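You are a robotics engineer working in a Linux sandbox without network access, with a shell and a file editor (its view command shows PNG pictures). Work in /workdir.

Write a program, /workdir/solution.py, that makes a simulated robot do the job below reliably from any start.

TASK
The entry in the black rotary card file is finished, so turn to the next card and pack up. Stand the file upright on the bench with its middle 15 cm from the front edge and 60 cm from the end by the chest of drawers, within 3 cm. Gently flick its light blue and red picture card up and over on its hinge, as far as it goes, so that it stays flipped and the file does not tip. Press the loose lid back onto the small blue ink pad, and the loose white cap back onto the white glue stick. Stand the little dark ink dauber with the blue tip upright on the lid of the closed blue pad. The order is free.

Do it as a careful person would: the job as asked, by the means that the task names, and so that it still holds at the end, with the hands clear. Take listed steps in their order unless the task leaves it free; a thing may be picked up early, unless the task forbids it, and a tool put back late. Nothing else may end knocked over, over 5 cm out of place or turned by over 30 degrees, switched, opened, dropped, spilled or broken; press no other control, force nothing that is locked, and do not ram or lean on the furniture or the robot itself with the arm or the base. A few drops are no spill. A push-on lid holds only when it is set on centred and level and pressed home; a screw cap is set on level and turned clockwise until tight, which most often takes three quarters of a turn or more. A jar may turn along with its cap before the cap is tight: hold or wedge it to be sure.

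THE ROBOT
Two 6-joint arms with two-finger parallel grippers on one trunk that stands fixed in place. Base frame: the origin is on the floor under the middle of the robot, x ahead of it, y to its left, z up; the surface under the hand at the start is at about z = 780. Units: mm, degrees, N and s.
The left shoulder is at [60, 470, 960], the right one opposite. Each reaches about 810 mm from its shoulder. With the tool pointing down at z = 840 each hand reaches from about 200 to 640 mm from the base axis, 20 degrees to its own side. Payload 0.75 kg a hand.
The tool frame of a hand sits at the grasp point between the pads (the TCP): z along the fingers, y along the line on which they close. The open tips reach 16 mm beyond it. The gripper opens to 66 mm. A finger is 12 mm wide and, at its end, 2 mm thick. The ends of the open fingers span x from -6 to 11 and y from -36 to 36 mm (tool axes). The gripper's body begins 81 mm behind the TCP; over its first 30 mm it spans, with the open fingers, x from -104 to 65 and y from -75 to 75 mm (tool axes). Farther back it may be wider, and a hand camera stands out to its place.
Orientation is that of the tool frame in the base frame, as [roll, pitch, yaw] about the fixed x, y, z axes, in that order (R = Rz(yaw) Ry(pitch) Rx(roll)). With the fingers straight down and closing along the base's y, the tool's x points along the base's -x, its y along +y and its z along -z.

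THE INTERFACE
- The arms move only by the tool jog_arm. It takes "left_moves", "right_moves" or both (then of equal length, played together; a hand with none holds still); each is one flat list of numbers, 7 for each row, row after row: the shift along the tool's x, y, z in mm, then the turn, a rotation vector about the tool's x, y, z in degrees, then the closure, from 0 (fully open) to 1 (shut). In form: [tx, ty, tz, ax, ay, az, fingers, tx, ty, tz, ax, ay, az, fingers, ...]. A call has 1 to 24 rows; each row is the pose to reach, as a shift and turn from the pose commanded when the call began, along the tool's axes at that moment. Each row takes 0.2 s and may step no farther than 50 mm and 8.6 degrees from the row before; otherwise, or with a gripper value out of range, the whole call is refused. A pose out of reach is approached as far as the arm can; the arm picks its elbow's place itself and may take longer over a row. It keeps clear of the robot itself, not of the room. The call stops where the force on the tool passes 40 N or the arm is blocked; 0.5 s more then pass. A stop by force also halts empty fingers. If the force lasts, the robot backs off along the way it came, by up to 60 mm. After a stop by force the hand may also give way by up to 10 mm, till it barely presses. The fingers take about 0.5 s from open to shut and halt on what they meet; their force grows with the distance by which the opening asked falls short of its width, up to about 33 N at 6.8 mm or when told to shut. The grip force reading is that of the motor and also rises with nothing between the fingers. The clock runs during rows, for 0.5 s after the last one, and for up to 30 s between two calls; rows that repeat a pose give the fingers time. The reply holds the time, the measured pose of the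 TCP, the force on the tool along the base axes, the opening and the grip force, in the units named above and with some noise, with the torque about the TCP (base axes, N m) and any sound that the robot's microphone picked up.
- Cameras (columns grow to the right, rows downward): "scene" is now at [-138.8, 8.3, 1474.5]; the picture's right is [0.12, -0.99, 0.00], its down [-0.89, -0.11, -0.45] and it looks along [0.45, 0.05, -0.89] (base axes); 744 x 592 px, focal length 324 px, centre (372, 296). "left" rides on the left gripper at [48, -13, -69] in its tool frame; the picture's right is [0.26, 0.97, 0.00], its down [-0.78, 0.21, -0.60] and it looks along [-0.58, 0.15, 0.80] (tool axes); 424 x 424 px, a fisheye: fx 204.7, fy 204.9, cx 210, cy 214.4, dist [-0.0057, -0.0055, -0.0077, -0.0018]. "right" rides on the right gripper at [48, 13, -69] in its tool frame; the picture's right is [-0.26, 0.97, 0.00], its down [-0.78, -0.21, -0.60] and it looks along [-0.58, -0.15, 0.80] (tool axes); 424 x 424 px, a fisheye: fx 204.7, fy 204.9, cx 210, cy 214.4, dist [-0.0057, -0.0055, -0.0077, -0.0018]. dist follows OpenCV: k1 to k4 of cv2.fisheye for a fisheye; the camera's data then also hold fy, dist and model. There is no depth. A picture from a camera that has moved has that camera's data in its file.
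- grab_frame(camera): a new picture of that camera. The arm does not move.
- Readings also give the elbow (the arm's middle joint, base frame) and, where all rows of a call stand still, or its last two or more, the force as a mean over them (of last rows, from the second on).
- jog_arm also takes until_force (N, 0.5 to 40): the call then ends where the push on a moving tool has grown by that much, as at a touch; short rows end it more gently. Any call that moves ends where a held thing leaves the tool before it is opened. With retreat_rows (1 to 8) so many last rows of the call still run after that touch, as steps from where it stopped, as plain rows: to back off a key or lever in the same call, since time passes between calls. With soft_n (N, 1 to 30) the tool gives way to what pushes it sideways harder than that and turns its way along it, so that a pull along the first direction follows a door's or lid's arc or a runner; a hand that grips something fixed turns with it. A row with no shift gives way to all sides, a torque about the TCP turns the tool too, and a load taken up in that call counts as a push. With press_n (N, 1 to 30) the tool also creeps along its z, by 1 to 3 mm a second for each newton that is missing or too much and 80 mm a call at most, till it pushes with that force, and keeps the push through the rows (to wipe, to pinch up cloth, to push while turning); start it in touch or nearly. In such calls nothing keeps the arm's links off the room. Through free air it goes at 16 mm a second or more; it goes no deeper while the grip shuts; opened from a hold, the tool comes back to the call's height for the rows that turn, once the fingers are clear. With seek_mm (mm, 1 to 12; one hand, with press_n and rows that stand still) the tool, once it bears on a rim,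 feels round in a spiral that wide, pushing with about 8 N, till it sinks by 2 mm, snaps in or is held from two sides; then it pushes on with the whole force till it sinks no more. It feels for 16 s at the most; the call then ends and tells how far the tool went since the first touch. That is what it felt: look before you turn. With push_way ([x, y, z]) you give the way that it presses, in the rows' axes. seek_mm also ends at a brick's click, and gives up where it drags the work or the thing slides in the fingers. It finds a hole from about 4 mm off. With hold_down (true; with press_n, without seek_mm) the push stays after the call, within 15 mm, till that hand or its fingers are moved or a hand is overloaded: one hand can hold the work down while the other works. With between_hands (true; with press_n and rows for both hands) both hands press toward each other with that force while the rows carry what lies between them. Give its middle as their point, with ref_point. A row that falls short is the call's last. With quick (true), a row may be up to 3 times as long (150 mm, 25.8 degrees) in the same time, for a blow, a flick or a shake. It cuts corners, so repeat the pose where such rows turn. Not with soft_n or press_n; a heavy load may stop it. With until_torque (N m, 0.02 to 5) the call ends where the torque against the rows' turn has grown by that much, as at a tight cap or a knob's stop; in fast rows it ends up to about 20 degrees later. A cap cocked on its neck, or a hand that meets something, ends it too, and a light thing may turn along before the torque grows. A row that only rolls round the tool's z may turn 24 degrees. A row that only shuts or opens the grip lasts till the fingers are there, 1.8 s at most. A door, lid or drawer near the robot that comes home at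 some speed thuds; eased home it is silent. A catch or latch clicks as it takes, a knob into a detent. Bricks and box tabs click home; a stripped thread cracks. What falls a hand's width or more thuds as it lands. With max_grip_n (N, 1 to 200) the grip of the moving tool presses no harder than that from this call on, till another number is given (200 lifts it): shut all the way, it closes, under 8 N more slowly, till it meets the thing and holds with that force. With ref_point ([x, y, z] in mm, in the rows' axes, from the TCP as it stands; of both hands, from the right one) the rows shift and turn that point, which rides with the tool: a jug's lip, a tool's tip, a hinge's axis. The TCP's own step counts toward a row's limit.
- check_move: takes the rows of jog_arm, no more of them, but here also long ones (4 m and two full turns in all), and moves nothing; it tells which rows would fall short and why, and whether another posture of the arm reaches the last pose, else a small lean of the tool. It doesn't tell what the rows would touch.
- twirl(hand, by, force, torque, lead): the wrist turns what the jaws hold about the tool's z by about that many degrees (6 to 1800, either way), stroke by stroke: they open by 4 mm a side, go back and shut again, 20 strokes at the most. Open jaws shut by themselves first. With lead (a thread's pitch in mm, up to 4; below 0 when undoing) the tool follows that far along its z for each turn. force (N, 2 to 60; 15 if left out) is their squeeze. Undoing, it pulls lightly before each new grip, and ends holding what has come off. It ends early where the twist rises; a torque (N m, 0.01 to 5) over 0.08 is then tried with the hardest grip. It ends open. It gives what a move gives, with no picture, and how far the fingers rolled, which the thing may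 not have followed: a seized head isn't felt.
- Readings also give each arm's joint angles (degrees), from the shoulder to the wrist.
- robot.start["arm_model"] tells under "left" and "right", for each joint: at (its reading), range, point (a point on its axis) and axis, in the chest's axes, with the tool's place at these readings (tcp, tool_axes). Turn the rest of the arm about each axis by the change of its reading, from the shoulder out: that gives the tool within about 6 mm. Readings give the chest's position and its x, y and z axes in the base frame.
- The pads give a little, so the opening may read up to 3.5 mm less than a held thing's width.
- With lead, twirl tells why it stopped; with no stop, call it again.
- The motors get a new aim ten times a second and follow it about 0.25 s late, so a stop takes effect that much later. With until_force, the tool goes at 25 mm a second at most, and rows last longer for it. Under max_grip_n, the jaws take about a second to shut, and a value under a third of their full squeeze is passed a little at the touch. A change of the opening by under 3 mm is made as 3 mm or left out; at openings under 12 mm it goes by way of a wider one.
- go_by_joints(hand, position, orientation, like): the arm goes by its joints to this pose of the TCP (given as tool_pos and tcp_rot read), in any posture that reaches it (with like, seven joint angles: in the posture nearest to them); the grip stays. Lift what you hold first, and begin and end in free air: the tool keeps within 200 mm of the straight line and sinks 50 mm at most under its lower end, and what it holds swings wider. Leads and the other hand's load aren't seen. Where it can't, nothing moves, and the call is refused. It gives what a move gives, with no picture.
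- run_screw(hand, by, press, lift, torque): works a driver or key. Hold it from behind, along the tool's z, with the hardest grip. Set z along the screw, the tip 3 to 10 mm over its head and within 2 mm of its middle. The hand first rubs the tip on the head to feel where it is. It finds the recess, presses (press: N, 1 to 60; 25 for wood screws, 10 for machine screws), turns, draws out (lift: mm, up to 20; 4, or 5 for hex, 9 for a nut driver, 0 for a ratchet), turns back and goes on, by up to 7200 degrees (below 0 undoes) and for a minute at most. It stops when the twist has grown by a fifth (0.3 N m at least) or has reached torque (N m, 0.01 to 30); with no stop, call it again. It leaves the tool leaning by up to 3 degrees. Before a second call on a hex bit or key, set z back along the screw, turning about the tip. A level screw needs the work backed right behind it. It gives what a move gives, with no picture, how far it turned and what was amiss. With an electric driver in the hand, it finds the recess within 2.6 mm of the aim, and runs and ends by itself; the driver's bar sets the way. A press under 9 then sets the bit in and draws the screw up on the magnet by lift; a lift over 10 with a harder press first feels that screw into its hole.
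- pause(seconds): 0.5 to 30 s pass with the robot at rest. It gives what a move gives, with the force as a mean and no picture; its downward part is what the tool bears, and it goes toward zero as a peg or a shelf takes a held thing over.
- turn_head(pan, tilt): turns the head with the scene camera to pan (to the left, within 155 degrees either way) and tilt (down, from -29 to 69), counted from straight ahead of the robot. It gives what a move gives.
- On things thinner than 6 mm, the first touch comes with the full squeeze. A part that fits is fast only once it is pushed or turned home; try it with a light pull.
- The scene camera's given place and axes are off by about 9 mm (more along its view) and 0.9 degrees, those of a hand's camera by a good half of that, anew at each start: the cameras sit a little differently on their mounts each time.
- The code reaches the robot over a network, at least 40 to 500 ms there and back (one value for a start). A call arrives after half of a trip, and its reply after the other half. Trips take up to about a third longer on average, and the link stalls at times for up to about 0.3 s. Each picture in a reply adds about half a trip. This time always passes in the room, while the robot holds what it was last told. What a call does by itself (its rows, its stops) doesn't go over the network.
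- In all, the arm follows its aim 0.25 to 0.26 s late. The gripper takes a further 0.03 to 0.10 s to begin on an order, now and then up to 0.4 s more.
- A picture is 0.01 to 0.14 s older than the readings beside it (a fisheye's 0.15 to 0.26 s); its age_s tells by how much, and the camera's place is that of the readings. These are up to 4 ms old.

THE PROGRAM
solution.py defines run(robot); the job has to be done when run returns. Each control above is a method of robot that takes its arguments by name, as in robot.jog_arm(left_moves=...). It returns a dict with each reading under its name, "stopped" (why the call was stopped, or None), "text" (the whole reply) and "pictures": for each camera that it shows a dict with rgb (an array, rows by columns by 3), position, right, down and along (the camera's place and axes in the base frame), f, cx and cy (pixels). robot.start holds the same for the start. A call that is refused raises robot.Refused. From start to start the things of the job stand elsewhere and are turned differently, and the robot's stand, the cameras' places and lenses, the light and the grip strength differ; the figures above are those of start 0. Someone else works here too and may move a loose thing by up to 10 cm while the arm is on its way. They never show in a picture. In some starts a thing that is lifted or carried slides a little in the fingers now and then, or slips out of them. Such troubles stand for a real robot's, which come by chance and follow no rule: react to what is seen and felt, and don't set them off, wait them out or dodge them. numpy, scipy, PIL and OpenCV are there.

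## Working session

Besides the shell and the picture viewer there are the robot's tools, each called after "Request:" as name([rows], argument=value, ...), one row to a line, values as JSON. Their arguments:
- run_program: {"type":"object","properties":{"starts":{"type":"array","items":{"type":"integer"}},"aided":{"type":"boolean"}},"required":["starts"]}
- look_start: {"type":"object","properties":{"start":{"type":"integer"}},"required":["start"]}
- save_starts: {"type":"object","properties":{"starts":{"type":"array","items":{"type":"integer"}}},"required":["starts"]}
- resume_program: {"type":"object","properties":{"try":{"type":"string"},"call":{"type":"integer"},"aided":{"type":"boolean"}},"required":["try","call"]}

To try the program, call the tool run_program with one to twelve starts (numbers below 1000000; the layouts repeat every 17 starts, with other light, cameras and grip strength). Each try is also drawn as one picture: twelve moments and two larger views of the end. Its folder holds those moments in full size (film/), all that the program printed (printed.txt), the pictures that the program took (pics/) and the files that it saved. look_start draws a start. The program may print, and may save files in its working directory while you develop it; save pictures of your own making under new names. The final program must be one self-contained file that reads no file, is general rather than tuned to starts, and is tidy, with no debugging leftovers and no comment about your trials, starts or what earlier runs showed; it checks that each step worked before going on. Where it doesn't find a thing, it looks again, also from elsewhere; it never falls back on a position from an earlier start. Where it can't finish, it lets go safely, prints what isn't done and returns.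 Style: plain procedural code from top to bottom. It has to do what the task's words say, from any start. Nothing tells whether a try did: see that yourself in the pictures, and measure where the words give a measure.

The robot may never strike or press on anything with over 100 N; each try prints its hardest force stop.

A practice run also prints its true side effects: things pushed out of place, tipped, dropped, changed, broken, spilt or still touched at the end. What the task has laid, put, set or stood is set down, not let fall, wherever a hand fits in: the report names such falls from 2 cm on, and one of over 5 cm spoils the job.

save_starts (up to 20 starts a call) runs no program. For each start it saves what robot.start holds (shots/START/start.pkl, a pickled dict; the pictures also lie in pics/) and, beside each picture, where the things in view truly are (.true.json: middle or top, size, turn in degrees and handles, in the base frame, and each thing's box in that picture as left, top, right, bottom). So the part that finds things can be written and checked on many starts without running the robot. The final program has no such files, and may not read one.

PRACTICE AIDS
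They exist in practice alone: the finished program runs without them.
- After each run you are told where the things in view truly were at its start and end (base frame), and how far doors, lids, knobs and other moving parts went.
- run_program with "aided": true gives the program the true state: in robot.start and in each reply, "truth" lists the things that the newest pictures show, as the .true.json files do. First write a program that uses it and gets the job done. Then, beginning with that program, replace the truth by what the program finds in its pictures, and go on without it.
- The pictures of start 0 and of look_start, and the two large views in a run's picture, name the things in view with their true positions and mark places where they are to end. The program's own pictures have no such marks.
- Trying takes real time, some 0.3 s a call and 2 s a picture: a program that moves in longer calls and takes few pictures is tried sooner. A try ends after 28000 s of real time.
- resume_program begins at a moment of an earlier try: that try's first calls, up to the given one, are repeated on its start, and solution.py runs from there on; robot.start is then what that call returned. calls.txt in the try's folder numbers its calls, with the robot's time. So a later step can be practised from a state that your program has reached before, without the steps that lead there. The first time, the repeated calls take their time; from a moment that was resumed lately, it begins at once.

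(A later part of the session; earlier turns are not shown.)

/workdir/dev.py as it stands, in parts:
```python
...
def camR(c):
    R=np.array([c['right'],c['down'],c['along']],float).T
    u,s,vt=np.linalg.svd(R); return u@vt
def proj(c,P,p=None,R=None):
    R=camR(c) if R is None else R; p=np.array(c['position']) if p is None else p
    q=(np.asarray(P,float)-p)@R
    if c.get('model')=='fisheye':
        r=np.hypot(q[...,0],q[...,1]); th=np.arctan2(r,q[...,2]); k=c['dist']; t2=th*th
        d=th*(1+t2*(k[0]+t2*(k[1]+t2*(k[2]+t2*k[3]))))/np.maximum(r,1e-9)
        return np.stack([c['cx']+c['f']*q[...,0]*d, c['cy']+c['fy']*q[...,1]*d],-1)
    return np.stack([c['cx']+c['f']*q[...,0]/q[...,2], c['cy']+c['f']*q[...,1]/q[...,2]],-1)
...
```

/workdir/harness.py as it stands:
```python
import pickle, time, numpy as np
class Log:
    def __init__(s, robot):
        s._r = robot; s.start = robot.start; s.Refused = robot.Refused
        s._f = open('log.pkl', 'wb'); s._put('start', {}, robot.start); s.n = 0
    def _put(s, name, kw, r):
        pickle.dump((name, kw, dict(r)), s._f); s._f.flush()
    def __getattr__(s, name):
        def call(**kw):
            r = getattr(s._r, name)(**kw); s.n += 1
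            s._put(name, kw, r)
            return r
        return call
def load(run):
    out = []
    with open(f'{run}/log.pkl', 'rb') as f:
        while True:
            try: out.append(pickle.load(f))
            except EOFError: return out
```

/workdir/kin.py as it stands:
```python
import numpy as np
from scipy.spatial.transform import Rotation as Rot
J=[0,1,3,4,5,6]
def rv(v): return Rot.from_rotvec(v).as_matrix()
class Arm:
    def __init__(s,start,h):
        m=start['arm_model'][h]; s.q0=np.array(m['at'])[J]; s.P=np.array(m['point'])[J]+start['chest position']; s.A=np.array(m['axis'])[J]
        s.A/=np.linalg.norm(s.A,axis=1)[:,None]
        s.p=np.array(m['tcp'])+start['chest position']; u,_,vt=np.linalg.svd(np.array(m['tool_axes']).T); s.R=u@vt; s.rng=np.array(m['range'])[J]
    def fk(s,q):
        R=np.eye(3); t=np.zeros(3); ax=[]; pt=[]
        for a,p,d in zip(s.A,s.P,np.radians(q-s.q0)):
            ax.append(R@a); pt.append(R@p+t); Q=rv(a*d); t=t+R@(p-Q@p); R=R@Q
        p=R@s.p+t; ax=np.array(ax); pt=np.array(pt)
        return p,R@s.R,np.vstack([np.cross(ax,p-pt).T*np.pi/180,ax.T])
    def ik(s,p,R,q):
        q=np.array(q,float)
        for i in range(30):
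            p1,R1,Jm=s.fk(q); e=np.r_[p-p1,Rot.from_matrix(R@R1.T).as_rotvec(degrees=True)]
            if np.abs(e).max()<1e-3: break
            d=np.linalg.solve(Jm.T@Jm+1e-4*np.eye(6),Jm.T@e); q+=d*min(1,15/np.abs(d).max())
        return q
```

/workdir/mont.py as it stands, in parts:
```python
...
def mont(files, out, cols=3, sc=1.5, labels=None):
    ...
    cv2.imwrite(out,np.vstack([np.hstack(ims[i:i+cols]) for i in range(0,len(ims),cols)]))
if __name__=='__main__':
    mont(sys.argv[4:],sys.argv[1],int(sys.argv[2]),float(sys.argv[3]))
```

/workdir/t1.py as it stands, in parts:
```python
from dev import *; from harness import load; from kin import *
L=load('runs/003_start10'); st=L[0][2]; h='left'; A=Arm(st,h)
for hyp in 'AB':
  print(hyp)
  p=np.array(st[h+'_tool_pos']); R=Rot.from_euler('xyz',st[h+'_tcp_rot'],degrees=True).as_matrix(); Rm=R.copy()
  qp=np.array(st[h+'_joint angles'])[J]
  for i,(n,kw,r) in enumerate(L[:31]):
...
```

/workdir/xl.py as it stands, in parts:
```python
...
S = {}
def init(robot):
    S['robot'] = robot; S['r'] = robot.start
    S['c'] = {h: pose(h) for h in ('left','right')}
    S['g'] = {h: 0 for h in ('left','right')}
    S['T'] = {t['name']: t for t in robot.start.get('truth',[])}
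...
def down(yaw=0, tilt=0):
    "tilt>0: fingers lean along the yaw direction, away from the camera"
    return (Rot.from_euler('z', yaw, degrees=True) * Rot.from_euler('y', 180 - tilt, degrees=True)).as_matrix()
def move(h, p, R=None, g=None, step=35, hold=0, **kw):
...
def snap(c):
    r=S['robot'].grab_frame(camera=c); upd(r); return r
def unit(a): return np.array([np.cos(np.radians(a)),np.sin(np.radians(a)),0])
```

```bash
cd /workdir; cat > sfm.py <<'EOF'
from dev import *
from harness import load
from kin import *
import time
Z=780.
def wood(c):
    im=cv2.GaussianBlur(c['rgb'].astype(np.float32),(0,0),0.8)+2
    L=np.log(im); a=L[...,0]-L[...,1]; b=L[...,1]-L[...,2]; v=im[...,0]
    ok=(b>0.25)&(v>70)&(a>0.05)
    ma,mb=np.median(a[ok]),np.median(b[ok])
    m=(np.abs(a-ma)<0.25)&(b>0.55*mb)&(v>0.33*np.median(v[ok]))
    m=cv2.erode(m.astype(np.uint8),np.ones((5,5),np.uint8))
    if c.get('model'):
        yy,xx=np.mgrid[:424,:424]; m&=(np.hypot(xx-c['cx'],yy-c['cy'])<205)
    g=np.log(c['rgb'][...,1].astype(np.float32)+0.5*c['rgb'][...,2]+8)
    return g,m
def ortho(v,X,mm,sig):
    u=proj(v['c'],X,v['p'],v['R']).astype(np.float32)
    g=cv2.remap(v['g'],u[...,0],u[...,1],cv2.INTER_LINEAR); m=cv2.remap(v['m'],u[...,0],u[...,1],cv2.INTER_NEAREST).astype(np.float32)
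    d=X-v['p']; r=np.linalg.norm(d,axis=-1); res=r*r/-d[...,2]/v['c']['f']
    if v['c'].get('model'): m*=(r<2.3*-d[...,2])
    s=sig/mm
    m1=cv2.GaussianBlur(m,(0,0),s); b=cv2.GaussianBlur(g*m,(0,0),s)/(m1+1e-4)-cv2.GaussianBlur(g*m,(0,0),3*s)/(cv2.GaussianBlur(m,(0,0),3*s)+1e-4)
    w=np.clip((m1-0.85)/0.15,0,1)/(1+(res/sig/1.5)**4)
    return b,w
def jac(v,X,gx,gy):
    d=X-v['p']; g=np.stack([gx,gy,-(gx*d[:,0]+gy*d[:,1])/d[:,2]],1)
    return np.hstack([g,np.cross(d,g)*np.pi/180])
def adjust(V,box,sched,prior=(8,4),verbose=True,fixed=()):
    n=len(V)
    for mm,sig in sched:
        xs=np.arange(box[0],box[1],mm); ys=np.arange(box[2],box[3],mm)
        X=np.stack(list(np.meshgrid(xs,ys,indexing='ij'))+[np.full((len(xs),len(ys)),Z)],-1)
        O=[ortho(v,X,mm,sig) for v in V]; G=[np.gradient(o[0],mm) for o in O]
        H=np.zeros((6*n,6*n)); b=np.zeros(6*n); sc=np.zeros((n,n))
        for i in range(n):
            for j in range(i):
                w=O[i][1]*O[j][1]; k=w>0.1; k[1::2]=0; k[:,1::2]=0
                if k.sum()<300: continue
                A,B=O[i][0][k],O[j][0][k]; w=w[k]
                sa,sb=np.median(np.abs(A))*1.5,np.median(np.abs(B))*1.5
                A=A/sa;B=B/sb; r=A-B
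                w=w/(1+(r/1.0)**2)**2
                sc[i,j]=sc[j,i]=np.corrcoef(np.clip(A,-2,2),np.clip(B,-2,2))[0,1]
                gx=(G[i][0][k]/sa+G[j][0][k]/sb)/2; gy=(G[i][1][k]/sa+G[j][1][k]/sb)/2
                Jm=np.hstack([-jac(V[i],X[k],gx,gy),jac(V[j],X[k],gx,gy)]); idx=np.r_[6*i:6*i+6,6*j:6*j+6]
                w=w*(2*mm/sig)**2/10*max(sc[i,j],0.05)
                H[np.ix_(idx,idx)]+=Jm.T@(Jm*w[:,None]); b[idx]-=Jm.T@(w*r)
        for i,v in enumerate(V):
            e=np.r_[v['p']-v['c']['position'],Rot.from_matrix(v['R']@camR(v['c']).T).as_rotvec(degrees=True)]
            wv=1/np.repeat(prior if v['c'].get('model') else (9,0.9),3)**2*(1e8 if i in fixed else 1)
            H[range(6*i,6*i+6),range(6*i,6*i+6)]+=wv; b[6*i:6*i+6]-=wv*e*(i not in fixed)
        d=np.linalg.solve(H,b).reshape(n,6)
        for v,x in zip(V,d): v['p']=v['p']+x[:3]; v['R']=rv(np.radians(x[3:]))@v['R']
        if verbose: print(mm,sig,'step',np.abs(d).max(0),'score',sc.max(1))
    return O
def views(run,sel=None):
    V=[]; last=None
    for i,(n,kw,r) in enumerate(load(run)):
        if 'clock' in r: last=r
        for h,c in r.get('pictures',{}).items():
            if sel and not sel(i,h): continue
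            g,m=wood(c); V.append(dict(i=i,h=h,c=c,g=g,m=m,p=np.array(c['position']),R=camR(c),r=last,truth=r.get('truth')))
    return V
def show(V):
    for v in V:
        dR=v['R']@camR(v['c']).T; w=Rot.from_matrix(dR).as_rotvec(degrees=True); dp=v['p']-v['c']['position']
        if v['h']=='scene': print(v['i'],'scene',dp,w); continue
        t=np.array(v['r'][v['h']+'_tool_pos']); Rt=Rot.from_euler('xyz',v['r'][v['h']+'_tcp_rot'],degrees=True).as_matrix()
        print(v['i'],v['h'],'tcp',t,'dcam',dp,'dtcp',v['p']+dR@(t-v['c']['position'])-t,'rot',w,'rot_tool',w@Rt,'q',np.round(np.array(v['r'][v['h']+'_joint angles'])[J]))
if __name__=='__main__':
    import sys
    V=views('runs/003_start10',lambda i,h:(h=='left' and i<31) or (h=='scene' and i>0))
    t=time.time()
    O=adjust(V,(250,640,-350,550),[(3,9)]*6+[(2,5)]*6+[(1.5,3)]*6+[(1,1.5)]*6)
    print(time.time()-t); show(V)
    from mont import mont
    mont([np.dstack([np.clip(128+o[0]*o[1]*1500,0,255).astype(np.uint8)]*3) for o in O],'v/a.png',4,0.5)
EOF
python3 sfm.py
```

```text
3 9 step [1.56 3.54 2.33 0.92 0.68 0.71] score [0.81 0.81 0.84 0.84 0.72 0.72 0.   0.55 0.   0.71 0.68 0.9  0.9  0.45]
3 9 step [1.11 1.33 0.96 0.53 0.37 0.28] score [0.87 0.84 0.93 0.93 0.75 0.75 0.   0.58 0.   0.76 0.72 0.93 0.93 0.67]
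3 9 step [0.64 0.67 0.42 0.3  0.24 0.25] score [0.91 0.87 0.95 0.95 0.77 0.77 0.   0.58 0.   0.78 0.71 0.93 0.93 0.76]
3 9 step [0.33 0.45 0.53 0.2  0.14 0.15] score [0.92 0.88 0.95 0.95 0.77 0.77 0.   0.59 0.   0.79 0.72 0.93 0.93 0.79]
3 9 step [0.41 0.23 0.37 0.24 0.16 0.16] score [0.92 0.88 0.95 0.95 0.78 0.78 0.   0.6  0.   0.8  0.72 0.93 0.93 0.81]
3 9 step [0.28 0.26 0.25 0.22 0.07 0.12] score [0.92 0.88 0.95 0.95 0.79 0.79 0.   0.6  0.   0.8  0.71 0.93 0.93 0.82]
2 5 step [1.47 2.11 1.63 0.58 1.   0.66] score [0.93 0.84 0.96 0.96 0.71 0.71 0.36 0.43 0.45 0.87 0.71 0.86 0.86 0.85]
2 5 step [0.97 0.96 0.89 0.41 0.7  0.55] score [0.93 0.84 0.97 0.97 0.72 0.72 0.42 0.44 0.46 0.88 0.71 0.87 0.87 0.89]
2 5 step [0.8  0.73 0.6  0.32 0.6  0.38] score [0.93 0.85 0.97 0.97 0.71 0.71 0.44 0.43 0.46 0.88 0.72 0.88 0.88 0.9 ]
2 5 step [0.77 0.57 0.43 0.23 0.48 0.2 ] score [0.93 0.85 0.97 0.97 0.69 0.69 0.44 0.44 0.49 0.88 0.74 0.88 0.88 0.91]
2 5 step [0.54 0.62 0.31 0.18 0.27 0.15] score [0.93 0.85 0.97 0.97 0.68 0.71 0.43 0.43 0.53 0.88 0.75 0.88 0.88 0.91]
2 5 step [0.44 0.44 0.32 0.18 0.18 0.16] score [0.93 0.84 0.97 0.97 0.67 0.73 0.42 0.43 0.55 0.88 0.75 0.88 0.88 0.91]
1.5 3 step [0.82 0.81 0.7  0.33 0.51 0.28] score [0.87 0.73 0.93 0.93 0.71 0.71 0.48 0.57 0.51 0.86 0.72 0.78 0.78 0.88]
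1.5 3 step [0.65 0.52 0.51 0.2  0.4  0.28] score [0.87 0.74 0.93 0.93 0.71 0.7  0.51 0.58 0.5  0.86 0.73 0.78 0.78 0.89]
1.5 3 step [0.4  0.44 0.38 0.17 0.23 0.24] score [0.87 0.74 0.93 0.93 0.71 0.71 0.52 0.59 0.52 0.86 0.74 0.77 0.77 0.89]
1.5 3 step [0.3  0.42 0.26 0.15 0.13 0.2 ] score [0.87 0.74 0.93 0.93 0.72 0.71 0.52 0.6  0.53 0.86 0.74 0.77 0.77 0.89]
1.5 3 step [0.27 0.35 0.2  0.12 0.1  0.16] score [0.87 0.74 0.93 0.93 0.72 0.72 0.53 0.6  0.51 0.86 0.74 0.77 0.77 0.89]
1.5 3 step [0.2  0.31 0.18 0.09 0.08 0.13] score [0.87 0.74 0.93 0.93 0.72 0.72 0.53 0.61 0.52 0.86 0.74 0.77 0.77 0.89]
1 1.5 step [1.14 0.73 0.87 0.2  0.68 0.13] score [0.88 0.79 0.87 0.86 0.87 0.81 0.72 0.83 0.78 0.87 0.88 0.88 0.83 0.88]
1 1.5 step [0.72 0.52 0.48 0.16 0.45 0.1 ] score [0.88 0.79 0.88 0.86 0.88 0.86 0.79 0.86 0.83 0.88 0.89 0.89 0.86 0.88]
1 1.5 step [0.41 0.37 0.35 0.12 0.27 0.07] score [0.88 0.79 0.89 0.88 0.89 0.88 0.82 0.88 0.86 0.88 0.89 0.89 0.88 0.88]
1 1.5 step [0.25 0.3  0.24 0.08 0.17 0.06] score [0.88 0.79 0.89 0.88 0.89 0.88 0.83 0.88 0.87 0.88 0.9  0.9  0.88 0.88]
1 1.5 step [0.17 0.29 0.19 0.07 0.11 0.07] score [0.88 0.79 0.89 0.88 0.89 0.88 0.84 0.88 0.87 0.88 0.9  0.9  0.88 0.88]
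1 1.5 step [0.11 0.27 0.13 0.05 0.08 0.05] score [0.88 0.79 0.89 0.88 0.89 0.88 0.85 0.89 0.88 0.88 0.9  0.9  0.89 0.88]
13.159993171691895
0 left tcp [ 332.3  123.7 1024.8] dcam [ 4.56 -2.23 -0.91] dtcp [ 5.86 -0.15  0.42] rot [ 1.45 -1.16  0.39] rot_tool [-1.45 -1.15 -0.41] q [52. 17. 74.  0. 90. 52.]
4 scene [-1.54  8.39  0.16] [ 0.56 -0.54  0.03]
6 left tcp [422.6  66.8 960.7] dcam [-1.65  4.25  3.07] dtcp [-0.69  5.84  3.74] rot [ 1.28 -0.99  0.54] rot_tool [-1.68 -0.23  0.18] q [ 51.  23.  80. -11.  54.  26.]
8 left tcp [425.6  62.2 918.4] dcam [ 0.91 -1.94  5.55] dtcp [ 1.41 -0.87  5.78] rot [ 1.47 -0.72  0.13] rot_tool [-1.47  0.1   0.71] q [ 52.  24.  89. -17.  39.  34.]
10 left tcp [393.4  82.7 869. ] dcam [ 2.97 -6.01  2.82] dtcp [ 3.47 -4.78  3.1 ] rot [ 0.54 -0.4   0.78] rot_tool [-1.02 -0.08 -0.1 ] q [ 57.  22. 112. -71.  20.  90.]
12 left tcp [398.   76.6 851.3] dcam [-0.64 -5.22  2.98] dtcp [-0.54 -5.3   4.74] rot [ 0.05 -1.3  -0.06] rot_tool [-0.37 -1.11  0.57] q [  57.   25.  114. -107.   22.  127.]
14 left tcp [420.1 109.  838.9] dcam [-4.17 -5.07 -1.3 ] dtcp [-4.1  -5.65  2.34] rot [ 0.32 -2.78 -0.45] rot_tool [-0.74 -2.25  1.55] q [  51.   25.  117. -120.   19.  136.]
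16 left tcp [379.8  46.5 845.4] dcam [ 4.83  0.91 -0.79] dtcp [ 4.32 -0.93  2.16] rot [ 0.19 -2.22 -1.35] rot_tool [ 0.22 -1.83  1.85] q [ 62.  28. 110. -98.  24. 121.]
18 left tcp [397.8  20.  847.7] dcam [-4.71  0.84  0.33] dtcp [-4.74  0.32  2.63] rot [ 1.02 -2.08 -0.46] rot_tool [-0.89 -1.29  1.77] q [ 61.  32. 102. -89.  24. 110.]
20 left tcp [398.9  20.1 922.5] dcam [ 2.94 -0.74 -7.51] dtcp [ 4.53 -0.44 -4.59] rot [ 1.06 -2.68 -0.31] rot_tool [-1.86 -1.78  1.33] q [ 58.  28.  81. -19.  47.  37.]
22 left tcp [516.8 100.9 943. ] dcam [-4.11  3.45 -0.87] dtcp [-1.49  3.82 -3.37] rot [ 1.88 -0.32  1.91] rot_tool [-0.4   1.8  -1.97] q [ 29.  55.  28.  30.  96. -87.]
24 left tcp [517.8  98.4 876.4] dcam [-0.19  4.94  6.27] dtcp [-0.38  6.23  2.51] rot [ 2.59 -0.68 -0.36] rot_tool [ 0.79  2.58 -0.17] q [ 27.  58.  40.  40.  86. -98.]
26 left tcp [515.6  95.3 845.5] dcam [-0.98  6.07  4.84] dtcp [-1.74  7.13  1.22] rot [ 2.45 -0.59 -0.69] rot_tool [ 1.01  2.41 -0.  ] q [  26.   61.   43.   45.   83. -103.]
29 left tcp [398.7 326.8 893.2] dcam [ 1.46 -5.89  1.55] dtcp [ 1.5  -5.93  1.59] rot [ 0.99 -0.34 -1.55] rot_tool [-1.05  0.23  1.53] q [ 22.  10. 110.   1.  61.  -8.]
```

View /workdir/v/a.png

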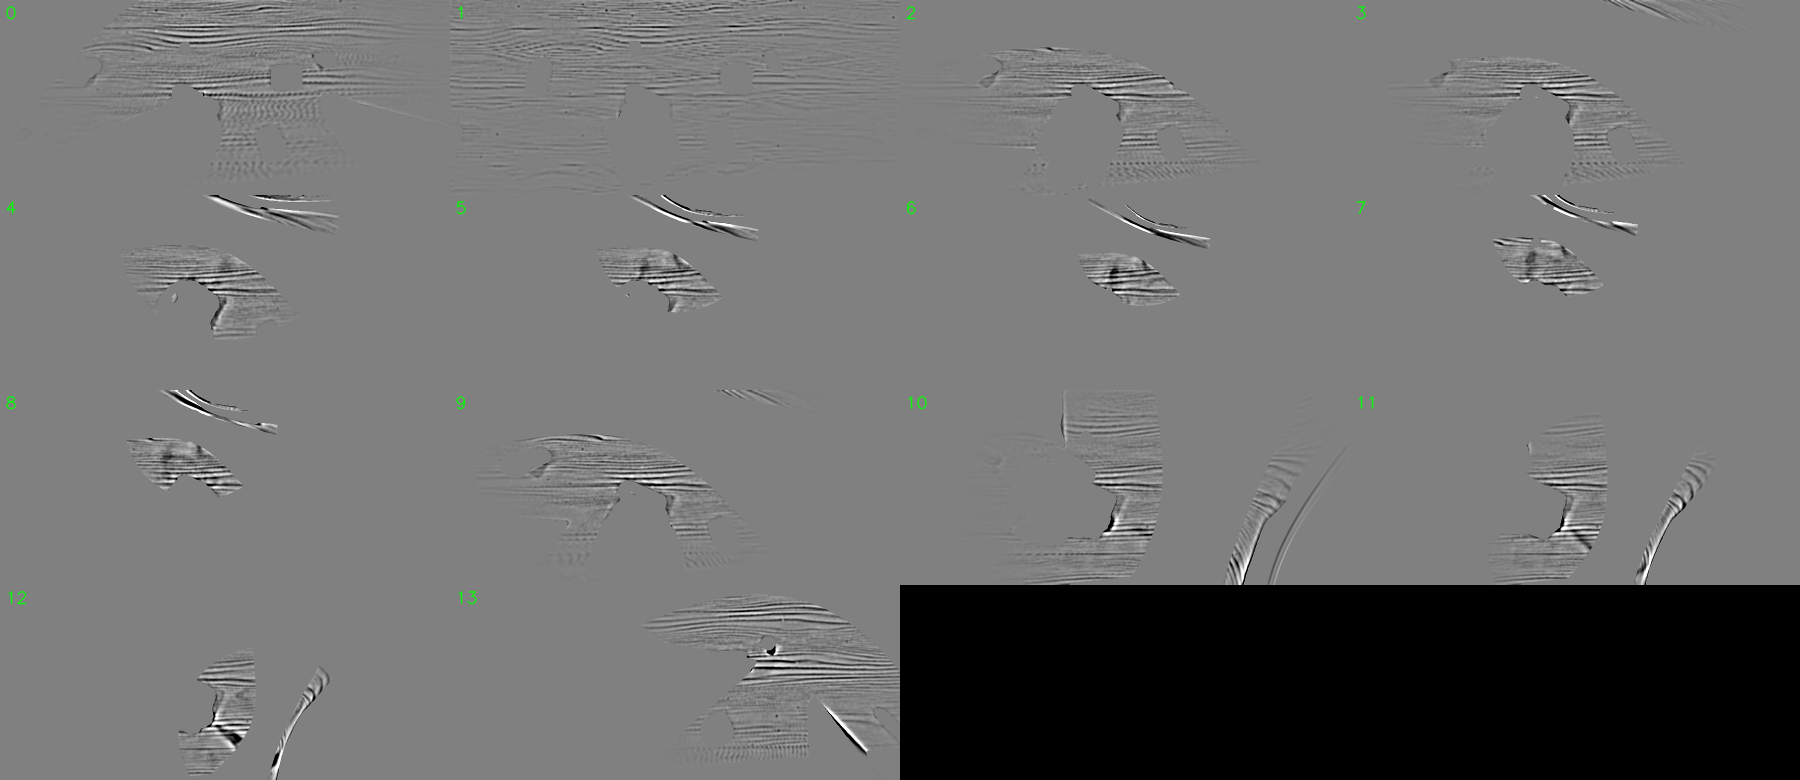

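```bash
cd /workdir; cat > solution.py <<'EOF'
import sys; sys.path.insert(0,'/workdir')
from xl import *
from harness import Log
def ok(h,p,R):
    sh=np.array([60,470 if h=='left' else -470,960]); w=p-200*R[:,2]
    return 260<np.linalg.norm(w-sh)<585
def run(robot):
    robot=Log(robot); init(robot); T=S['T']
    rng=np.random.default_rng(1)
    for h in ('left','right'):
        S['c'][h]=(S['c'][h][0],down())
    move('right', [300, -450, 1080], down())
    move('left', [300, 450, 1080], down())
    robot.turn_head(pan=0,tilt=52); snap('scene')
    for h,s in (('left',1),('right',-1)):
        n=0; last=np.array([400,250*s,950]); ly=0
        while n<32:
            p=np.array([rng.uniform(360,570),s*rng.uniform(-20,420),rng.uniform(870 if h=='left' else 925,970)])
            if h=='left' and p[1]<220 and p[2]<925: continue
            if np.linalg.norm(p-last)>130: continue
            rad=np.degrees(np.arctan2(p[1]-470*s,p[0]-60))
            tilt=rng.choice([0,0,0,15,30]); yaw=rng.uniform(-100,100)
            if abs(yaw-ly)>70: continue
            R=Rot.from_rotvec(-tilt*unit(rad+90),degrees=True).as_matrix()@down(rad+yaw)
            if not ok(h,p,R): continue
            move(h,p,R,hold=1); snap(h); n+=1; last=p; ly=yaw
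            if n%8==0:
                for g in (0.6,): move(h,p,g=g,hold=1); snap(h)
                S['g'][h]=0
        move(h,[last[0]-30,last[1],1000],down(-30*s,20))
        move(h, [300, 450*s, 1080], down())
EOF
```

```text
(no output)
```

Request:
run_program(starts=[20,23,25,32], aided=true)

```text
start 20: the program ran to its end; ended at 169 s after 152 calls; force stops 0; side effects: none; picture: runs/004_start20/film.png
truly, at the start (base frame, mm): rotary card file middle [567.0, 73.0, 817.0], turned -7.0 degrees; bench front strip top [410.0, 330.0, 780.0], turned -90.0 degrees; front art card middle [564.0, 55.0, 846.0], turned to 0.0 degrees (shut 0.0, open -138.0); blue ink pad middle [591.0, 250.0, 786.0], turned -85.0 degrees; glue stick middle [492.0, -293.0, 833.0], turned -100.0 degrees; blue ink dauber middle [438.0, 381.0, 793.0], turned -175.0 degrees; blue ink pad lid middle [450.0, 270.0, 785.0], turned -90.0 degrees; glue stick cap middle [430.0, -120.0, 797.0], turned -90.0 degrees; card file knob middle [568.0, 84.0, 824.0], turned to -0.0 degrees (shut 0.0, open 360.0); back art card middle [571.0, 109.0, 851.0], turned to -0.0 degrees (shut 0.0, open 138.0); wet wipes pack middle [717.0, -112.0, 788.0], turned -84.0 degrees
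truly, at the end (base frame, mm): rotary card file middle [567.0, 73.0, 817.0], turned -7.0 degrees; bench front strip top [410.0, 330.0, 780.0], turned -90.0 degrees; front art card middle [564.0, 55.0, 846.0], turned to 0.0 degrees (shut 0.0, open -138.0); blue ink pad middle [591.0, 250.0, 786.0], turned -85.0 degrees; glue stick middle [492.0, -293.0, 833.0], turned -100.0 degrees; blue ink dauber middle [438.0, 381.0, 793.0], turned -175.0 degrees; blue ink pad lid middle [450.0, 270.0, 785.0], turned -90.0 degrees; black marker middle [603.0, 602.0, 788.0], turned -137.0 degrees
truly, parts that move: front art card turns from 0 (shut) to -138 (open) degrees: 0 at the start, 0 to 0 on the way, 0 at the end; card file knob turns from 0 (shut) to 360 (open) degrees: -0 at the start, -0 to -0 on the way, -0 at the end; back art card turns from 0 (shut) to 138 (open) degrees: -0 at the start, -0 to -0 on the way, -0 at the end
[ 490.1 -175.4  927.8] err [ -0.8  -2.6 -14.6] [-1.2  2.  -0.4] None 4.4 140.2 F [21.4, 13.2, 0.9] q [34.2, 37.9, 0.0, 61.3, 0.0, 83.3, -72.6] w 65.9 0.0 []
127 right to [ 444.7 -101.1  927.4] err [ -1.   -1.8 -12.2] [-1.3  1.8  0.3] None 4.7 142.6 F [15.1, 11.7, -3.0] q [43.6, 21.5, 0.0, 93.3, 0.8, 37.4, -25.3] w 65.9 0.1 []
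129 right to [ 539.9 -118.8  934.4] err [-3.1  1.7  2.5] [-0.4  0.2  0.5] None 3.8 144.7 F [-20.8, -15.2, -4.3] q [36.5, 41.5, 0.0, 51.4, -0.1, 72.6, 3.1] w 65.9 0.0 []
131 right to [ 539.9 -118.8  934.4] err [-2.6  1.4  2.4] [-0.1  0.5  0.3] None 2.7 146.1 F [-17.5, -12.0, -3.5] q [36.4, 41.6, 0.0, 51.2, 0.2, 72.7, 3.2] w 26.0 0.0 []
133 right to [ 477.5 -120.1  969.2] err [-0.2 -1.6  3.2] [-0.2  0.4  0.1] None 3.1 147.7 F [-19.5, -17.5, -7.0] q [39.9, 42.5, 0.0, 41.6, 0.1, 96.4, 22.6] w 65.9 0.1 []
135 right to [ 533.2 -178.6  962.3] err [ -0.6  -1.  -15. ] [-0.9  1.9 -0.2] None 5.3 150.6 F [16.1, 9.8, -0.6] q [31.5, 23.5, 0.0, 83.4, 0.1, 45.2, -45.9] w 65.9 0.1 []
137 right to [507.8 -67.4 950.2] err [-0.6 -3.3  1.2] [-0.3  0.1 -0. ] None 3.6 152.5 F [-19.7, -17.9, -5.8] q [41.8, 43.3, 0.0, 45.3, -0.1, 76.7, -31.0] w 65.9 0.1 []
139 right to [517.5 -38.  941.7] err [  0.2  -1.5 -21.1] [-1.6  1.8  0.3] None 3.9 154.7 F [20.7, 17.7, -0.3] q [43.1, 40.6, 0.0, 59.2, 0.4, 52.7, 13.2] w 65.9 0.1 []
141 right to [402.1  13.  953.7] err [  1.5  -2.6 -17. ] [-2.   1.4 -0.1] None 3.5 156.6 F [13.3, 18.2, 0.6] q [54.4, 31.3, 0.0, 72.4, 0.3, 48.7, 35.1] w 65.9 0.0 []
143 right to [364.1 -98.2 942.2] err [  1.2   1.2 -10.2] [-1.4  1.1  0.4] None 4.5 159.0 F [7.7, 11.2, -3.7] q [50.7, 28.4, 0.0, 73.9, 0.0, 79.4, 71.6] w 65.9 0.1 []
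145 right to [ 422.3 -128.5  944.7] err [-1.2 -0.4  5.1] [-0.2  0.3 -0. ] None 3.2 160.9 F [-14.8, -13.5, -3.9] q [43.4, 29.8, 0.0, 68.2, 0.1, 82.4, 40.5] w 65.9 0.0 []
147 right to [363.7 -51.3 929.6] err [  0.1  -4.5 -10.8] [-1.8  1.3 -0.4] None 3.0 162.7 F [9.6, 12.1, -0.7] q [53.7, 25.7, 0.0, 81.9, 0.1, 59.6, 29.4] w 65.9 0.1 []
149 right to [363.7 -51.3 929.6] err [ -0.2  -3.8 -11.1] [-1.5  1.3 -0. ] None 2.4 164.1 F [4.6, 5.6, -4.6] q [53.7, 25.7, 0.0, 82.1, 0.3, 59.4, 29.0] w 26.0 0.1 []
151 right to [ 333.7  -51.3 1000. ] err [  1.   -3.4 -14.3] [-1.7  1.3 -0.2] None 2.4 165.6 F [2.3, 1.0, -7.6] q [60.4, 18.1, 0.0, 81.7, -10.7, 65.4, 33.6] w 65.9 0.1 []
152 right to [ 300. -450. 1080.] err [ 0.7  0.6 -2.4] [0.3 1.4 0.2] None 7.2 168.6 F [2.0, 0.6, -7.3] q [4.5, -21.3, 0.0, 108.2, 0.4, 94.5, 4.3] w 65.9 0.2 []

start 23: the program ran to its end; ended at 210 s after 152 calls; force stops 0; side effects: none; picture: runs/004_start23/film.png
truly, at the start (base frame, mm): rotary card file middle [458.0, -100.0, 817.0], turned 0.0 degrees; bench front strip top [360.0, 280.0, 780.0], turned -90.0 degrees; front art card middle [458.0, -118.0, 846.0], turned to 0.0 degrees (shut 0.0, open -138.0); blue ink pad middle [473.0, 116.0, 786.0], turned 95.0 degrees; glue stick middle [499.0, -312.0, 833.0], turned 123.0 degrees; blue ink dauber middle [364.0, 306.0, 793.0], turned -86.0 degrees; blue ink pad lid middle [400.0, 220.0, 785.0], turned -90.0 degrees; glue stick cap middle [380.0, -170.0, 797.0], turned -90.0 degrees; back art card middle [458.0, -64.0, 851.0], turned to -0.0 degrees (shut 0.0, open 138.0); card file knob middle [458.0, -89.0, 824.0], turned to -0.0 degrees (shut 0.0, open 360.0); wet wipes pack middle [667.0, -161.0, 788.0], turned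 -84.0 degrees; manila tag middle [675.0, -365.0, 780.0], turned -94.0 degrees; bottom tape strip middle [688.0, 263.0, 783.0], turned -90.0 degrees
truly, at the end (base frame, mm): rotary card file middle [458.0, -100.0, 817.0], turned 0.0 degrees; bench front strip top [360.0, 280.0, 780.0], turned -90.0 degrees; front art card middle [458.0, -118.0, 846.0], turned to 0.0 degrees (shut 0.0, open -138.0); blue ink pad middle [473.0, 116.0, 786.0], turned 95.0 degrees; glue stick middle [499.0, -312.0, 833.0], turned 123.0 degrees; blue ink dauber middle [364.0, 306.0, 793.0], turned -86.0 degrees; blue ink pad lid middle [400.0, 220.0, 785.0], turned -90.0 degrees; black marker middle [553.0, 552.0, 788.0], turned -137.0 degrees; glue stick cap middle [380.0, -170.0, 797.0], turned -90.0 degrees
truly, parts that move: front art card turns from 0 (shut) to -138 (open) degrees: 0 at the start, 0 to 0 on the way, 0 at the end; back art card turns from 0 (shut) to 138 (open) degrees: -0 at the start, -0 to -0 on the way, -0 at the end; card file knob turns from 0 (shut) to 360 (open) degrees: -0 at the start, -0 to -0 on the way, -0 at the end; water mister pump slides from 0 (shut) to 6 (open) mm: -0 at the start, -0 to -0 on the way, -0 at the end
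0.1 -175.4  927.8] err [ -0.4  -2.3 -15.2] [-1.3  1.9 -0.3] None 5.2 174.0 F [2.0, 0.4, -6.0] q [34.2, 38.0, 0.0, 61.1, -0.1, 83.2, -72.7] w 66.0 0.1 []
127 right to [ 444.7 -101.1  927.4] err [ -0.2  -1.8 -13.1] [-1.5  1.7  0.2] None 5.1 177.0 F [12.9, 11.0, -1.1] q [43.6, 21.7, 0.0, 93.1, 0.4, 37.5, -25.1] w 66.0 0.1 []
129 right to [ 539.9 -118.8  934.4] err [-2.4  0.8  0.7] [-0.5  0.4  0.6] None 4.1 179.6 F [-21.5, -13.1, -4.9] q [36.4, 41.7, 0.0, 51.4, -0.1, 72.5, 2.9] w 66.0 0.1 []
131 right to [ 539.9 -118.8  934.4] err [-1.3 -0.5  0.5] [-0.4  0.4  0.1] None 3.1 181.8 F [-10.5, -8.5, -0.8] q [36.2, 41.7, 0.0, 51.3, 0.0, 72.6, 3.2] w 25.9 0.0 []
133 right to [ 477.5 -120.1  969.2] err [ 1.2 -2.6  1.4] [-0.4  0.2 -0.1] None 3.3 184.0 F [-20.8, -18.4, -7.6] q [39.7, 42.5, 0.0, 41.8, -0.1, 96.1, 22.5] w 66.0 0.1 []
135 right to [ 533.2 -178.6  962.3] err [ -0.9   0.9 -14.6] [-1.4  2.1  0.1] None 5.4 187.4 F [16.4, 10.8, 0.4] q [31.8, 23.8, 0.0, 82.7, -0.2, 46.0, -45.9] w 66.0 0.1 []
137 right to [507.8 -67.4 950.2] err [ 0.3 -3.4  0.4] [-0.3  0.1 -0. ] None 4.0 189.8 F [-19.6, -19.1, -6.0] q [41.7, 43.6, 0.0, 45.0, -0.1, 76.8, -31.1] w 66.0 0.2 []
139 right to [517.5 -38.  941.7] err [  0.3  -2.  -21. ] [-1.9  2.  -0. ] None 4.5 192.6 F [20.9, 18.3, 0.7] q [43.2, 40.8, 0.0, 58.9, 0.0, 53.1, 13.6] w 66.0 0.0 []
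141 right to [402.1  13.  953.7] err [  0.8  -0.6 -18.1] [-2.1  1.6 -0.2] None 3.9 195.0 F [14.4, 18.4, 1.1] q [54.6, 31.7, 0.0, 71.9, 0.0, 49.1, 35.7] w 66.0 0.2 []
143 right to [364.1 -98.2 942.2] err [  0.2   1.9 -11.7] [-1.2  1.   0.5] None 5.4 198.0 F [11.5, 15.9, -0.7] q [50.8, 28.3, 0.0, 74.3, 0.1, 79.0, 71.6] w 66.0 0.0 []
145 right to [ 422.3 -128.5  944.7] err [-2.3  0.4  2.6] [-0.3  0.3  0.1] None 3.9 200.4 F [-14.5, -12.9, -3.9] q [43.6, 30.0, 0.0, 68.3, 0.0, 82.2, 40.6] w 66.0 0.0 []
147 right to [363.7 -51.3 929.6] err [ -0.3  -2.7 -13.6] [-1.9  1.4 -0.4] None 3.6 202.7 F [11.3, 15.2, -1.6] q [53.9, 26.2, 0.0, 81.7, -0.1, 59.5, 29.7] w 66.0 0.0 []
149 right to [363.7 -51.3 929.6] err [ -0.6  -2.8 -13.3] [-2.   1.3 -0.1] None 3.1 204.7 F [1.6, 0.8, -6.2] q [53.9, 26.1, 0.0, 81.7, -0.1, 59.6, 29.5] w 25.9 0.0 []
151 right to [ 333.7  -51.3 1000. ] err [  0.1  -0.5 -17. ] [-1.9  1.3  0.1] None 2.9 206.7 F [0.9, 0.2, -7.5] q [60.7, 18.6, 0.0, 81.5, -10.8, 65.2, 33.7] w 66.0 0.1 []
152 right to [ 300. -450. 1080.] err [ 0.   1.3 -1.5] [0.2 1.1 0.3] None 6.9 210.0 F [0.9, 0.9, -8.3] q [4.8, -21.5, 0.0, 108.2, 0.3, 94.5, 4.5] w 66.0 0.0 []

start 25: the program ran to its end; ended at 196 s after 152 calls; force stops 0; side effects: none; picture: runs/004_start25/film.png
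truly, at the start (base frame, mm): rotary card file middle [436.0, -25.0, 817.0], turned 134.0 degrees; bench front strip top [360.0, 330.0, 780.0], turned -90.0 degrees; front art card middle [449.0, -13.0, 846.0], turned to 0.0 degrees (shut 0.0, open -138.0); blue ink pad middle [499.0, 188.0, 786.0], turned 66.0 degrees; glue stick middle [498.0, -304.0, 833.0], turned -40.0 degrees; blue ink dauber middle [448.0, 390.0, 793.0], turned 44.0 degrees; blue ink pad lid middle [400.0, 270.0, 785.0], turned -90.0 degrees; back art card middle [410.0, -50.0, 851.0], turned to -0.0 degrees (shut 0.0, open 138.0); glue stick cap middle [380.0, -120.0, 797.0], turned -90.0 degrees; card file knob middle [428.0, -33.0, 824.0], turned to -0.0 degrees (shut 0.0, open 360.0); wet wipes pack middle [667.0, -111.0, 788.0], turned -84.0 degrees
truly, at the end (base frame, mm): rotary card file middle [436.0, -25.0, 817.0], turned 134.0 degrees; bench front strip top [360.0, 330.0, 780.0], turned -90.0 degrees; front art card middle [449.0, -13.0, 846.0], turned to 0.0 degrees (shut 0.0, open -138.0); blue ink pad middle [499.0, 188.0, 786.0], turned 66.0 degrees; glue stick middle [498.0, -304.0, 833.0], turned -40.0 degrees; blue ink dauber middle [448.0, 390.0, 793.0], turned 44.0 degrees; blue ink pad lid middle [400.0, 270.0, 785.0], turned -90.0 degrees; black marker middle [553.0, 602.0, 788.0], turned -137.0 degrees; glue stick cap middle [380.0, -120.0, 797.0], turned -90.0 degrees
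truly, parts that move: front art card turns from 0 (shut) to -138 (open) degrees: 0 at the start, 0 to 0 on the way, 0 at the end; back art card turns from 0 (shut) to 138 (open) degrees: -0 at the start, -0 to -0 on the way, -0 at the end; card file knob turns from 0 (shut) to 360 (open) degrees: -0 at the start, -0 to -0 on the way, -0 at the end; water mister pump slides from 0 (shut) to 6 (open) mm: -0 at the start, -0 to -0 on the way, -0 at the end
 490.1 -175.4  927.8] err [  0.2  -1.2 -16.2] [-1.2  2.1 -0.1] None 5.6 162.4 F [21.5, 15.1, 0.6] q [34.2, 38.4, 0.0, 60.6, 0.2, 83.4, -73.0] w 66.0 0.0 []
127 right to [ 444.7 -101.1  927.4] err [ -2.1  -2.2 -11.8] [-1.2  1.6  0.2] None 5.2 165.3 F [14.2, 12.5, -1.6] q [43.7, 21.3, 0.0, 93.6, 0.6, 37.2, -25.1] w 66.0 0.0 []
129 right to [ 539.9 -118.8  934.4] err [-2.7  2.4  1.2] [-0.1  0.3  0.4] None 3.8 167.6 F [-19.9, -14.8, -4.1] q [36.5, 41.6, 0.0, 51.4, 0.1, 72.3, 3.3] w 66.0 0.1 []
131 right to [ 539.9 -118.8  934.4] err [-1.8  1.9  2. ] [-0.2  0.5  0.3] None 3.1 169.4 F [-21.0, -14.4, -4.4] q [36.4, 41.9, 0.0, 50.8, 0.1, 72.9, 3.2] w 26.0 0.1 []
133 right to [ 477.5 -120.1  969.2] err [ 0.8 -0.9 -0.7] [-0.3  0.1  0.1] None 3.5 171.5 F [-19.3, -16.8, -7.8] q [39.9, 42.6, 0.0, 42.1, -0.1, 95.6, 22.5] w 66.0 0.2 []
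135 right to [ 533.2 -178.6  962.3] err [ -0.7   1.1 -15.2] [-1.2  2.1  0.1] None 5.7 174.8 F [17.1, 12.0, 0.3] q [31.8, 23.9, 0.0, 82.8, 0.0, 45.7, -46.0] w 66.0 0.0 []
137 right to [507.8 -67.4 950.2] err [-0.6 -1.7  0.8] [-0.3  0.3  0.1] None 3.5 177.0 F [-19.8, -18.9, -5.0] q [41.9, 43.7, 0.0, 44.7, 0.0, 77.0, -31.0] w 66.0 0.0 []
139 right to [517.5 -38.  941.7] err [ -0.7  -0.7 -21.4] [-1.7  1.8  0.3] None 4.4 179.6 F [20.8, 19.2, 1.1] q [43.3, 40.6, 0.0, 59.3, 0.3, 52.6, 13.3] w 66.0 0.0 []
141 right to [402.1  13.  953.7] err [  0.   -1.8 -20.5] [-2.   1.3  0.2] None 3.5 181.8 F [14.3, 18.0, -0.7] q [54.5, 31.4, 0.0, 73.0, 0.3, 48.0, 35.0] w 66.0 0.1 []
143 right to [364.1 -98.2 942.2] err [ -0.2   0.7 -11.3] [-1.3  0.8  0.4] None 4.9 184.6 F [9.3, 11.9, -3.9] q [50.9, 28.0, 0.0, 74.7, -0.1, 78.8, 71.7] w 66.0 0.0 []
145 right to [ 422.3 -128.5  944.7] err [-3.1 -0.6  4.4] [-0.   0.1  0.2] None 3.6 186.8 F [-15.4, -13.7, -3.8] q [43.5, 29.3, 0.0, 69.1, 0.1, 81.7, 40.4] w 66.0 0.0 []
147 right to [363.7 -51.3 929.6] err [ -0.   -1.6 -11.2] [-1.8  1.3 -0.1] None 3.6 188.9 F [11.0, 15.0, 0.1] q [53.9, 26.1, 0.0, 81.3, 0.0, 59.8, 29.4] w 66.0 0.1 []
149 right to [363.7 -51.3 929.6] err [ -0.3  -1.4 -10.9] [-1.7  1.4 -0.2] None 2.7 190.7 F [9.6, 12.6, -1.6] q [53.9, 26.0, 0.0, 81.4, 0.2, 59.7, 29.4] w 26.0 0.0 []
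151 right to [ 333.7  -51.3 1000. ] err [ -0.7  -1.5 -14.2] [-1.8  1.4  0.2] None 2.6 192.5 F [1.0, 1.6, -6.5] q [60.7, 18.3, 0.0, 81.4, -10.6, 65.6, 33.5] w 66.0 0.1 []
152 right to [ 300. -450. 1080.] err [ 0.9  0.9 -3.4] [0.4 1.  0.4] None 6.1 195.7 F [3.1, 0.1, -7.5] q [4.6, -21.5, 0.0, 108.6, 0.4, 93.9, 4.2] w 66.0 0.0 []

start 32: the program ran to its end; ended at 200 s after 152 calls; force stops 0; side effects: none; picture: runs/004_start32/film.png
truly, at the start (base frame, mm): rotary card file middle [474.0, -66.0, 817.0], turned -134.0 degrees; bench front strip top [360.0, 280.0, 780.0], turned -90.0 degrees; front art card middle [461.0, -54.0, 846.0], turned to 0.0 degrees (shut 0.0, open -138.0); blue ink pad middle [511.0, 158.0, 786.0], turned -143.0 degrees; glue stick middle [463.0, -243.0, 833.0], turned -77.0 degrees; blue ink dauber middle [354.0, 225.0, 793.0], turned 142.0 degrees; blue ink pad lid middle [400.0, 220.0, 785.0], turned -90.0 degrees; glue stick cap middle [380.0, -170.0, 797.0], turned -90.0 degrees; back art card middle [500.0, -91.0, 851.0], turned to -0.0 degrees (shut 0.0, open 138.0); card file knob middle [482.0, -74.0, 824.0], turned to -0.0 degrees (shut 0.0, open 360.0); bottom tape strip middle [688.0, 263.0, 783.0], turned -90.0 degrees; wet wipes pack middle [667.0, -162.0, 788.0], turned -84.0 degrees
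truly, at the end (base frame, mm): rotary card file middle [474.0, -66.0, 817.0], turned -134.0 degrees; bench front strip top [360.0, 280.0, 780.0], turned -90.0 degrees; front art card middle [461.0, -54.0, 846.0], turned to 0.0 degrees (shut 0.0, open -138.0); blue ink pad middle [511.0, 158.0, 786.0], turned -143.0 degrees; glue stick middle [463.0, -243.0, 833.0], turned -77.0 degrees; blue ink dauber middle [354.0, 225.0, 793.0], turned 142.0 degrees; blue ink pad lid middle [400.0, 220.0, 785.0], turned -90.0 degrees; glue stick cap middle [380.0, -170.0, 797.0], turned -90.0 degrees; black marker middle [553.0, 552.0, 788.0], turned -137.0 degrees
truly, parts that move: front art card turns from 0 (shut) to -138 (open) degrees: 0 at the start, 0 to 0 on the way, 0 at the end; back art card turns from 0 (shut) to 138 (open) degrees: -0 at the start, -0 to -0 on the way, -0 at the end; card file knob turns from 0 (shut) to 360 (open) degrees: -0 at the start, -0 to -0 on the way, -0 at the end; water mister pump slides from 0 (shut) to 6 (open) mm: -0 at the start, -0 to -0 on the way, -0 at the end
.1 -175.4  927.8] err [ -0.4  -2.3 -17.2] [-1.3  2.1 -0.2] None 5.3 166.0 F [23.3, 14.7, 0.1] q [34.2, 38.2, 0.0, 61.2, 0.1, 83.1, -72.8] w 65.9 0.1 []
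127 right to [ 444.7 -101.1  927.4] err [  0.2  -2.6 -15.5] [-1.5  1.7 -0. ] None 5.6 168.9 F [13.5, 12.0, -2.5] q [43.5, 21.8, 0.0, 93.3, 0.3, 37.2, -25.0] w 65.9 0.0 []
129 right to [ 539.9 -118.8  934.4] err [-2.4 -1.3  0.6] [-0.3  0.1  0.5] None 4.2 171.3 F [-20.4, -15.1, -3.9] q [36.3, 41.0, 0.0, 52.6, -0.1, 71.7, 2.9] w 65.9 0.2 []
131 right to [ 539.9 -118.8  934.4] err [-2. -1.  1.] [-0.3  0.4  0.1] None 2.8 173.2 F [-16.0, -12.1, -2.4] q [36.3, 41.4, 0.0, 51.9, -0.1, 72.2, 3.2] w 25.9 0.1 []
133 right to [ 477.5 -120.1  969.2] err [ 0.1 -1.4  2. ] [-0.2  0.   0.3] None 3.4 175.3 F [-20.2, -18.6, -6.8] q [39.9, 42.2, 0.0, 42.2, -0.1, 95.7, 22.4] w 65.9 0.1 []
135 right to [ 533.2 -178.6  962.3] err [ -0.6   0.4 -16.8] [-1.3  1.9  0.1] None 5.9 178.5 F [17.5, 11.7, -0.3] q [31.7, 23.8, 0.0, 83.2, -0.2, 45.2, -46.0] w 65.9 0.0 []
137 right to [507.8 -67.4 950.2] err [ 0.8 -1.8  2.5] [-0.2  0.1  0.2] None 4.4 180.9 F [-19.5, -19.2, -5.8] q [41.8, 44.0, 0.0, 43.9, -0.1, 77.4, -31.1] w 65.9 0.1 []
139 right to [517.5 -38.  941.7] err [ -0.3  -2.3 -24.8] [-2.1  2.   0.2] None 4.2 183.6 F [21.0, 18.5, 0.0] q [43.2, 40.9, 0.0, 59.3, 0.1, 52.8, 13.3] w 65.9 0.1 []
141 right to [402.1  13.  953.7] err [ -0.5  -1.7 -19.4] [-2.2  1.3  0.2] None 3.7 185.9 F [14.4, 18.6, -0.9] q [54.6, 31.4, 0.0, 72.8, 0.0, 48.4, 35.3] w 65.9 0.0 []
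143 right to [364.1 -98.2 942.2] err [ -1.    1.  -13.5] [-1.6  1.1  0.4] None 5.0 188.7 F [9.2, 14.0, -2.5] q [51.0, 28.3, 0.0, 74.7, -0.1, 78.9, 71.8] w 65.9 0.1 []
145 right to [ 422.3 -128.5  944.7] err [-2.9  0.7  2.2] [-0.1  0.1 -0. ] None 4.0 191.0 F [-14.8, -13.7, -4.4] q [43.6, 29.6, 0.0, 68.9, 0.0, 81.6, 40.8] w 65.9 0.0 []
147 right to [363.7 -51.3 929.6] err [ -0.2  -2.4 -15.3] [-1.8  1.3 -0.3] None 3.6 193.3 F [13.3, 17.5, -1.4] q [54.0, 26.2, 0.0, 82.0, -0.1, 59.1, 29.6] w 65.9 0.2 []
149 right to [363.7 -51.3 929.6] err [ -1.2  -2.4 -14.9] [-1.9  1.3 -0.1] None 2.7 195.1 F [3.7, 3.7, -7.0] q [54.0, 26.2, 0.0, 82.0, -0.1, 59.2, 29.5] w 25.9 0.1 []
151 right to [ 333.7  -51.3 1000. ] err [  0.8  -1.3 -16.7] [-2.   1.4  0.1] None 2.9 197.0 F [0.8, 1.1, -8.3] q [60.5, 18.6, 0.0, 81.4, -10.7, 65.5, 33.4] w 65.9 0.1 []
152 right to [ 300. -450. 1080.] err [ 1.9  2.3 -4.4] [0.3 1.2 0.3] None 7.0 200.3 F [2.4, 0.7, -6.7] q [5.0, -21.2, 0.0, 108.5, 0.4, 93.9, 4.6] w 65.9 0.2 []
```

```bash
ls /workdir/runs
```

```text
002_start0
003_start10
004_start20
004_start23
004_start25
004_start32
```

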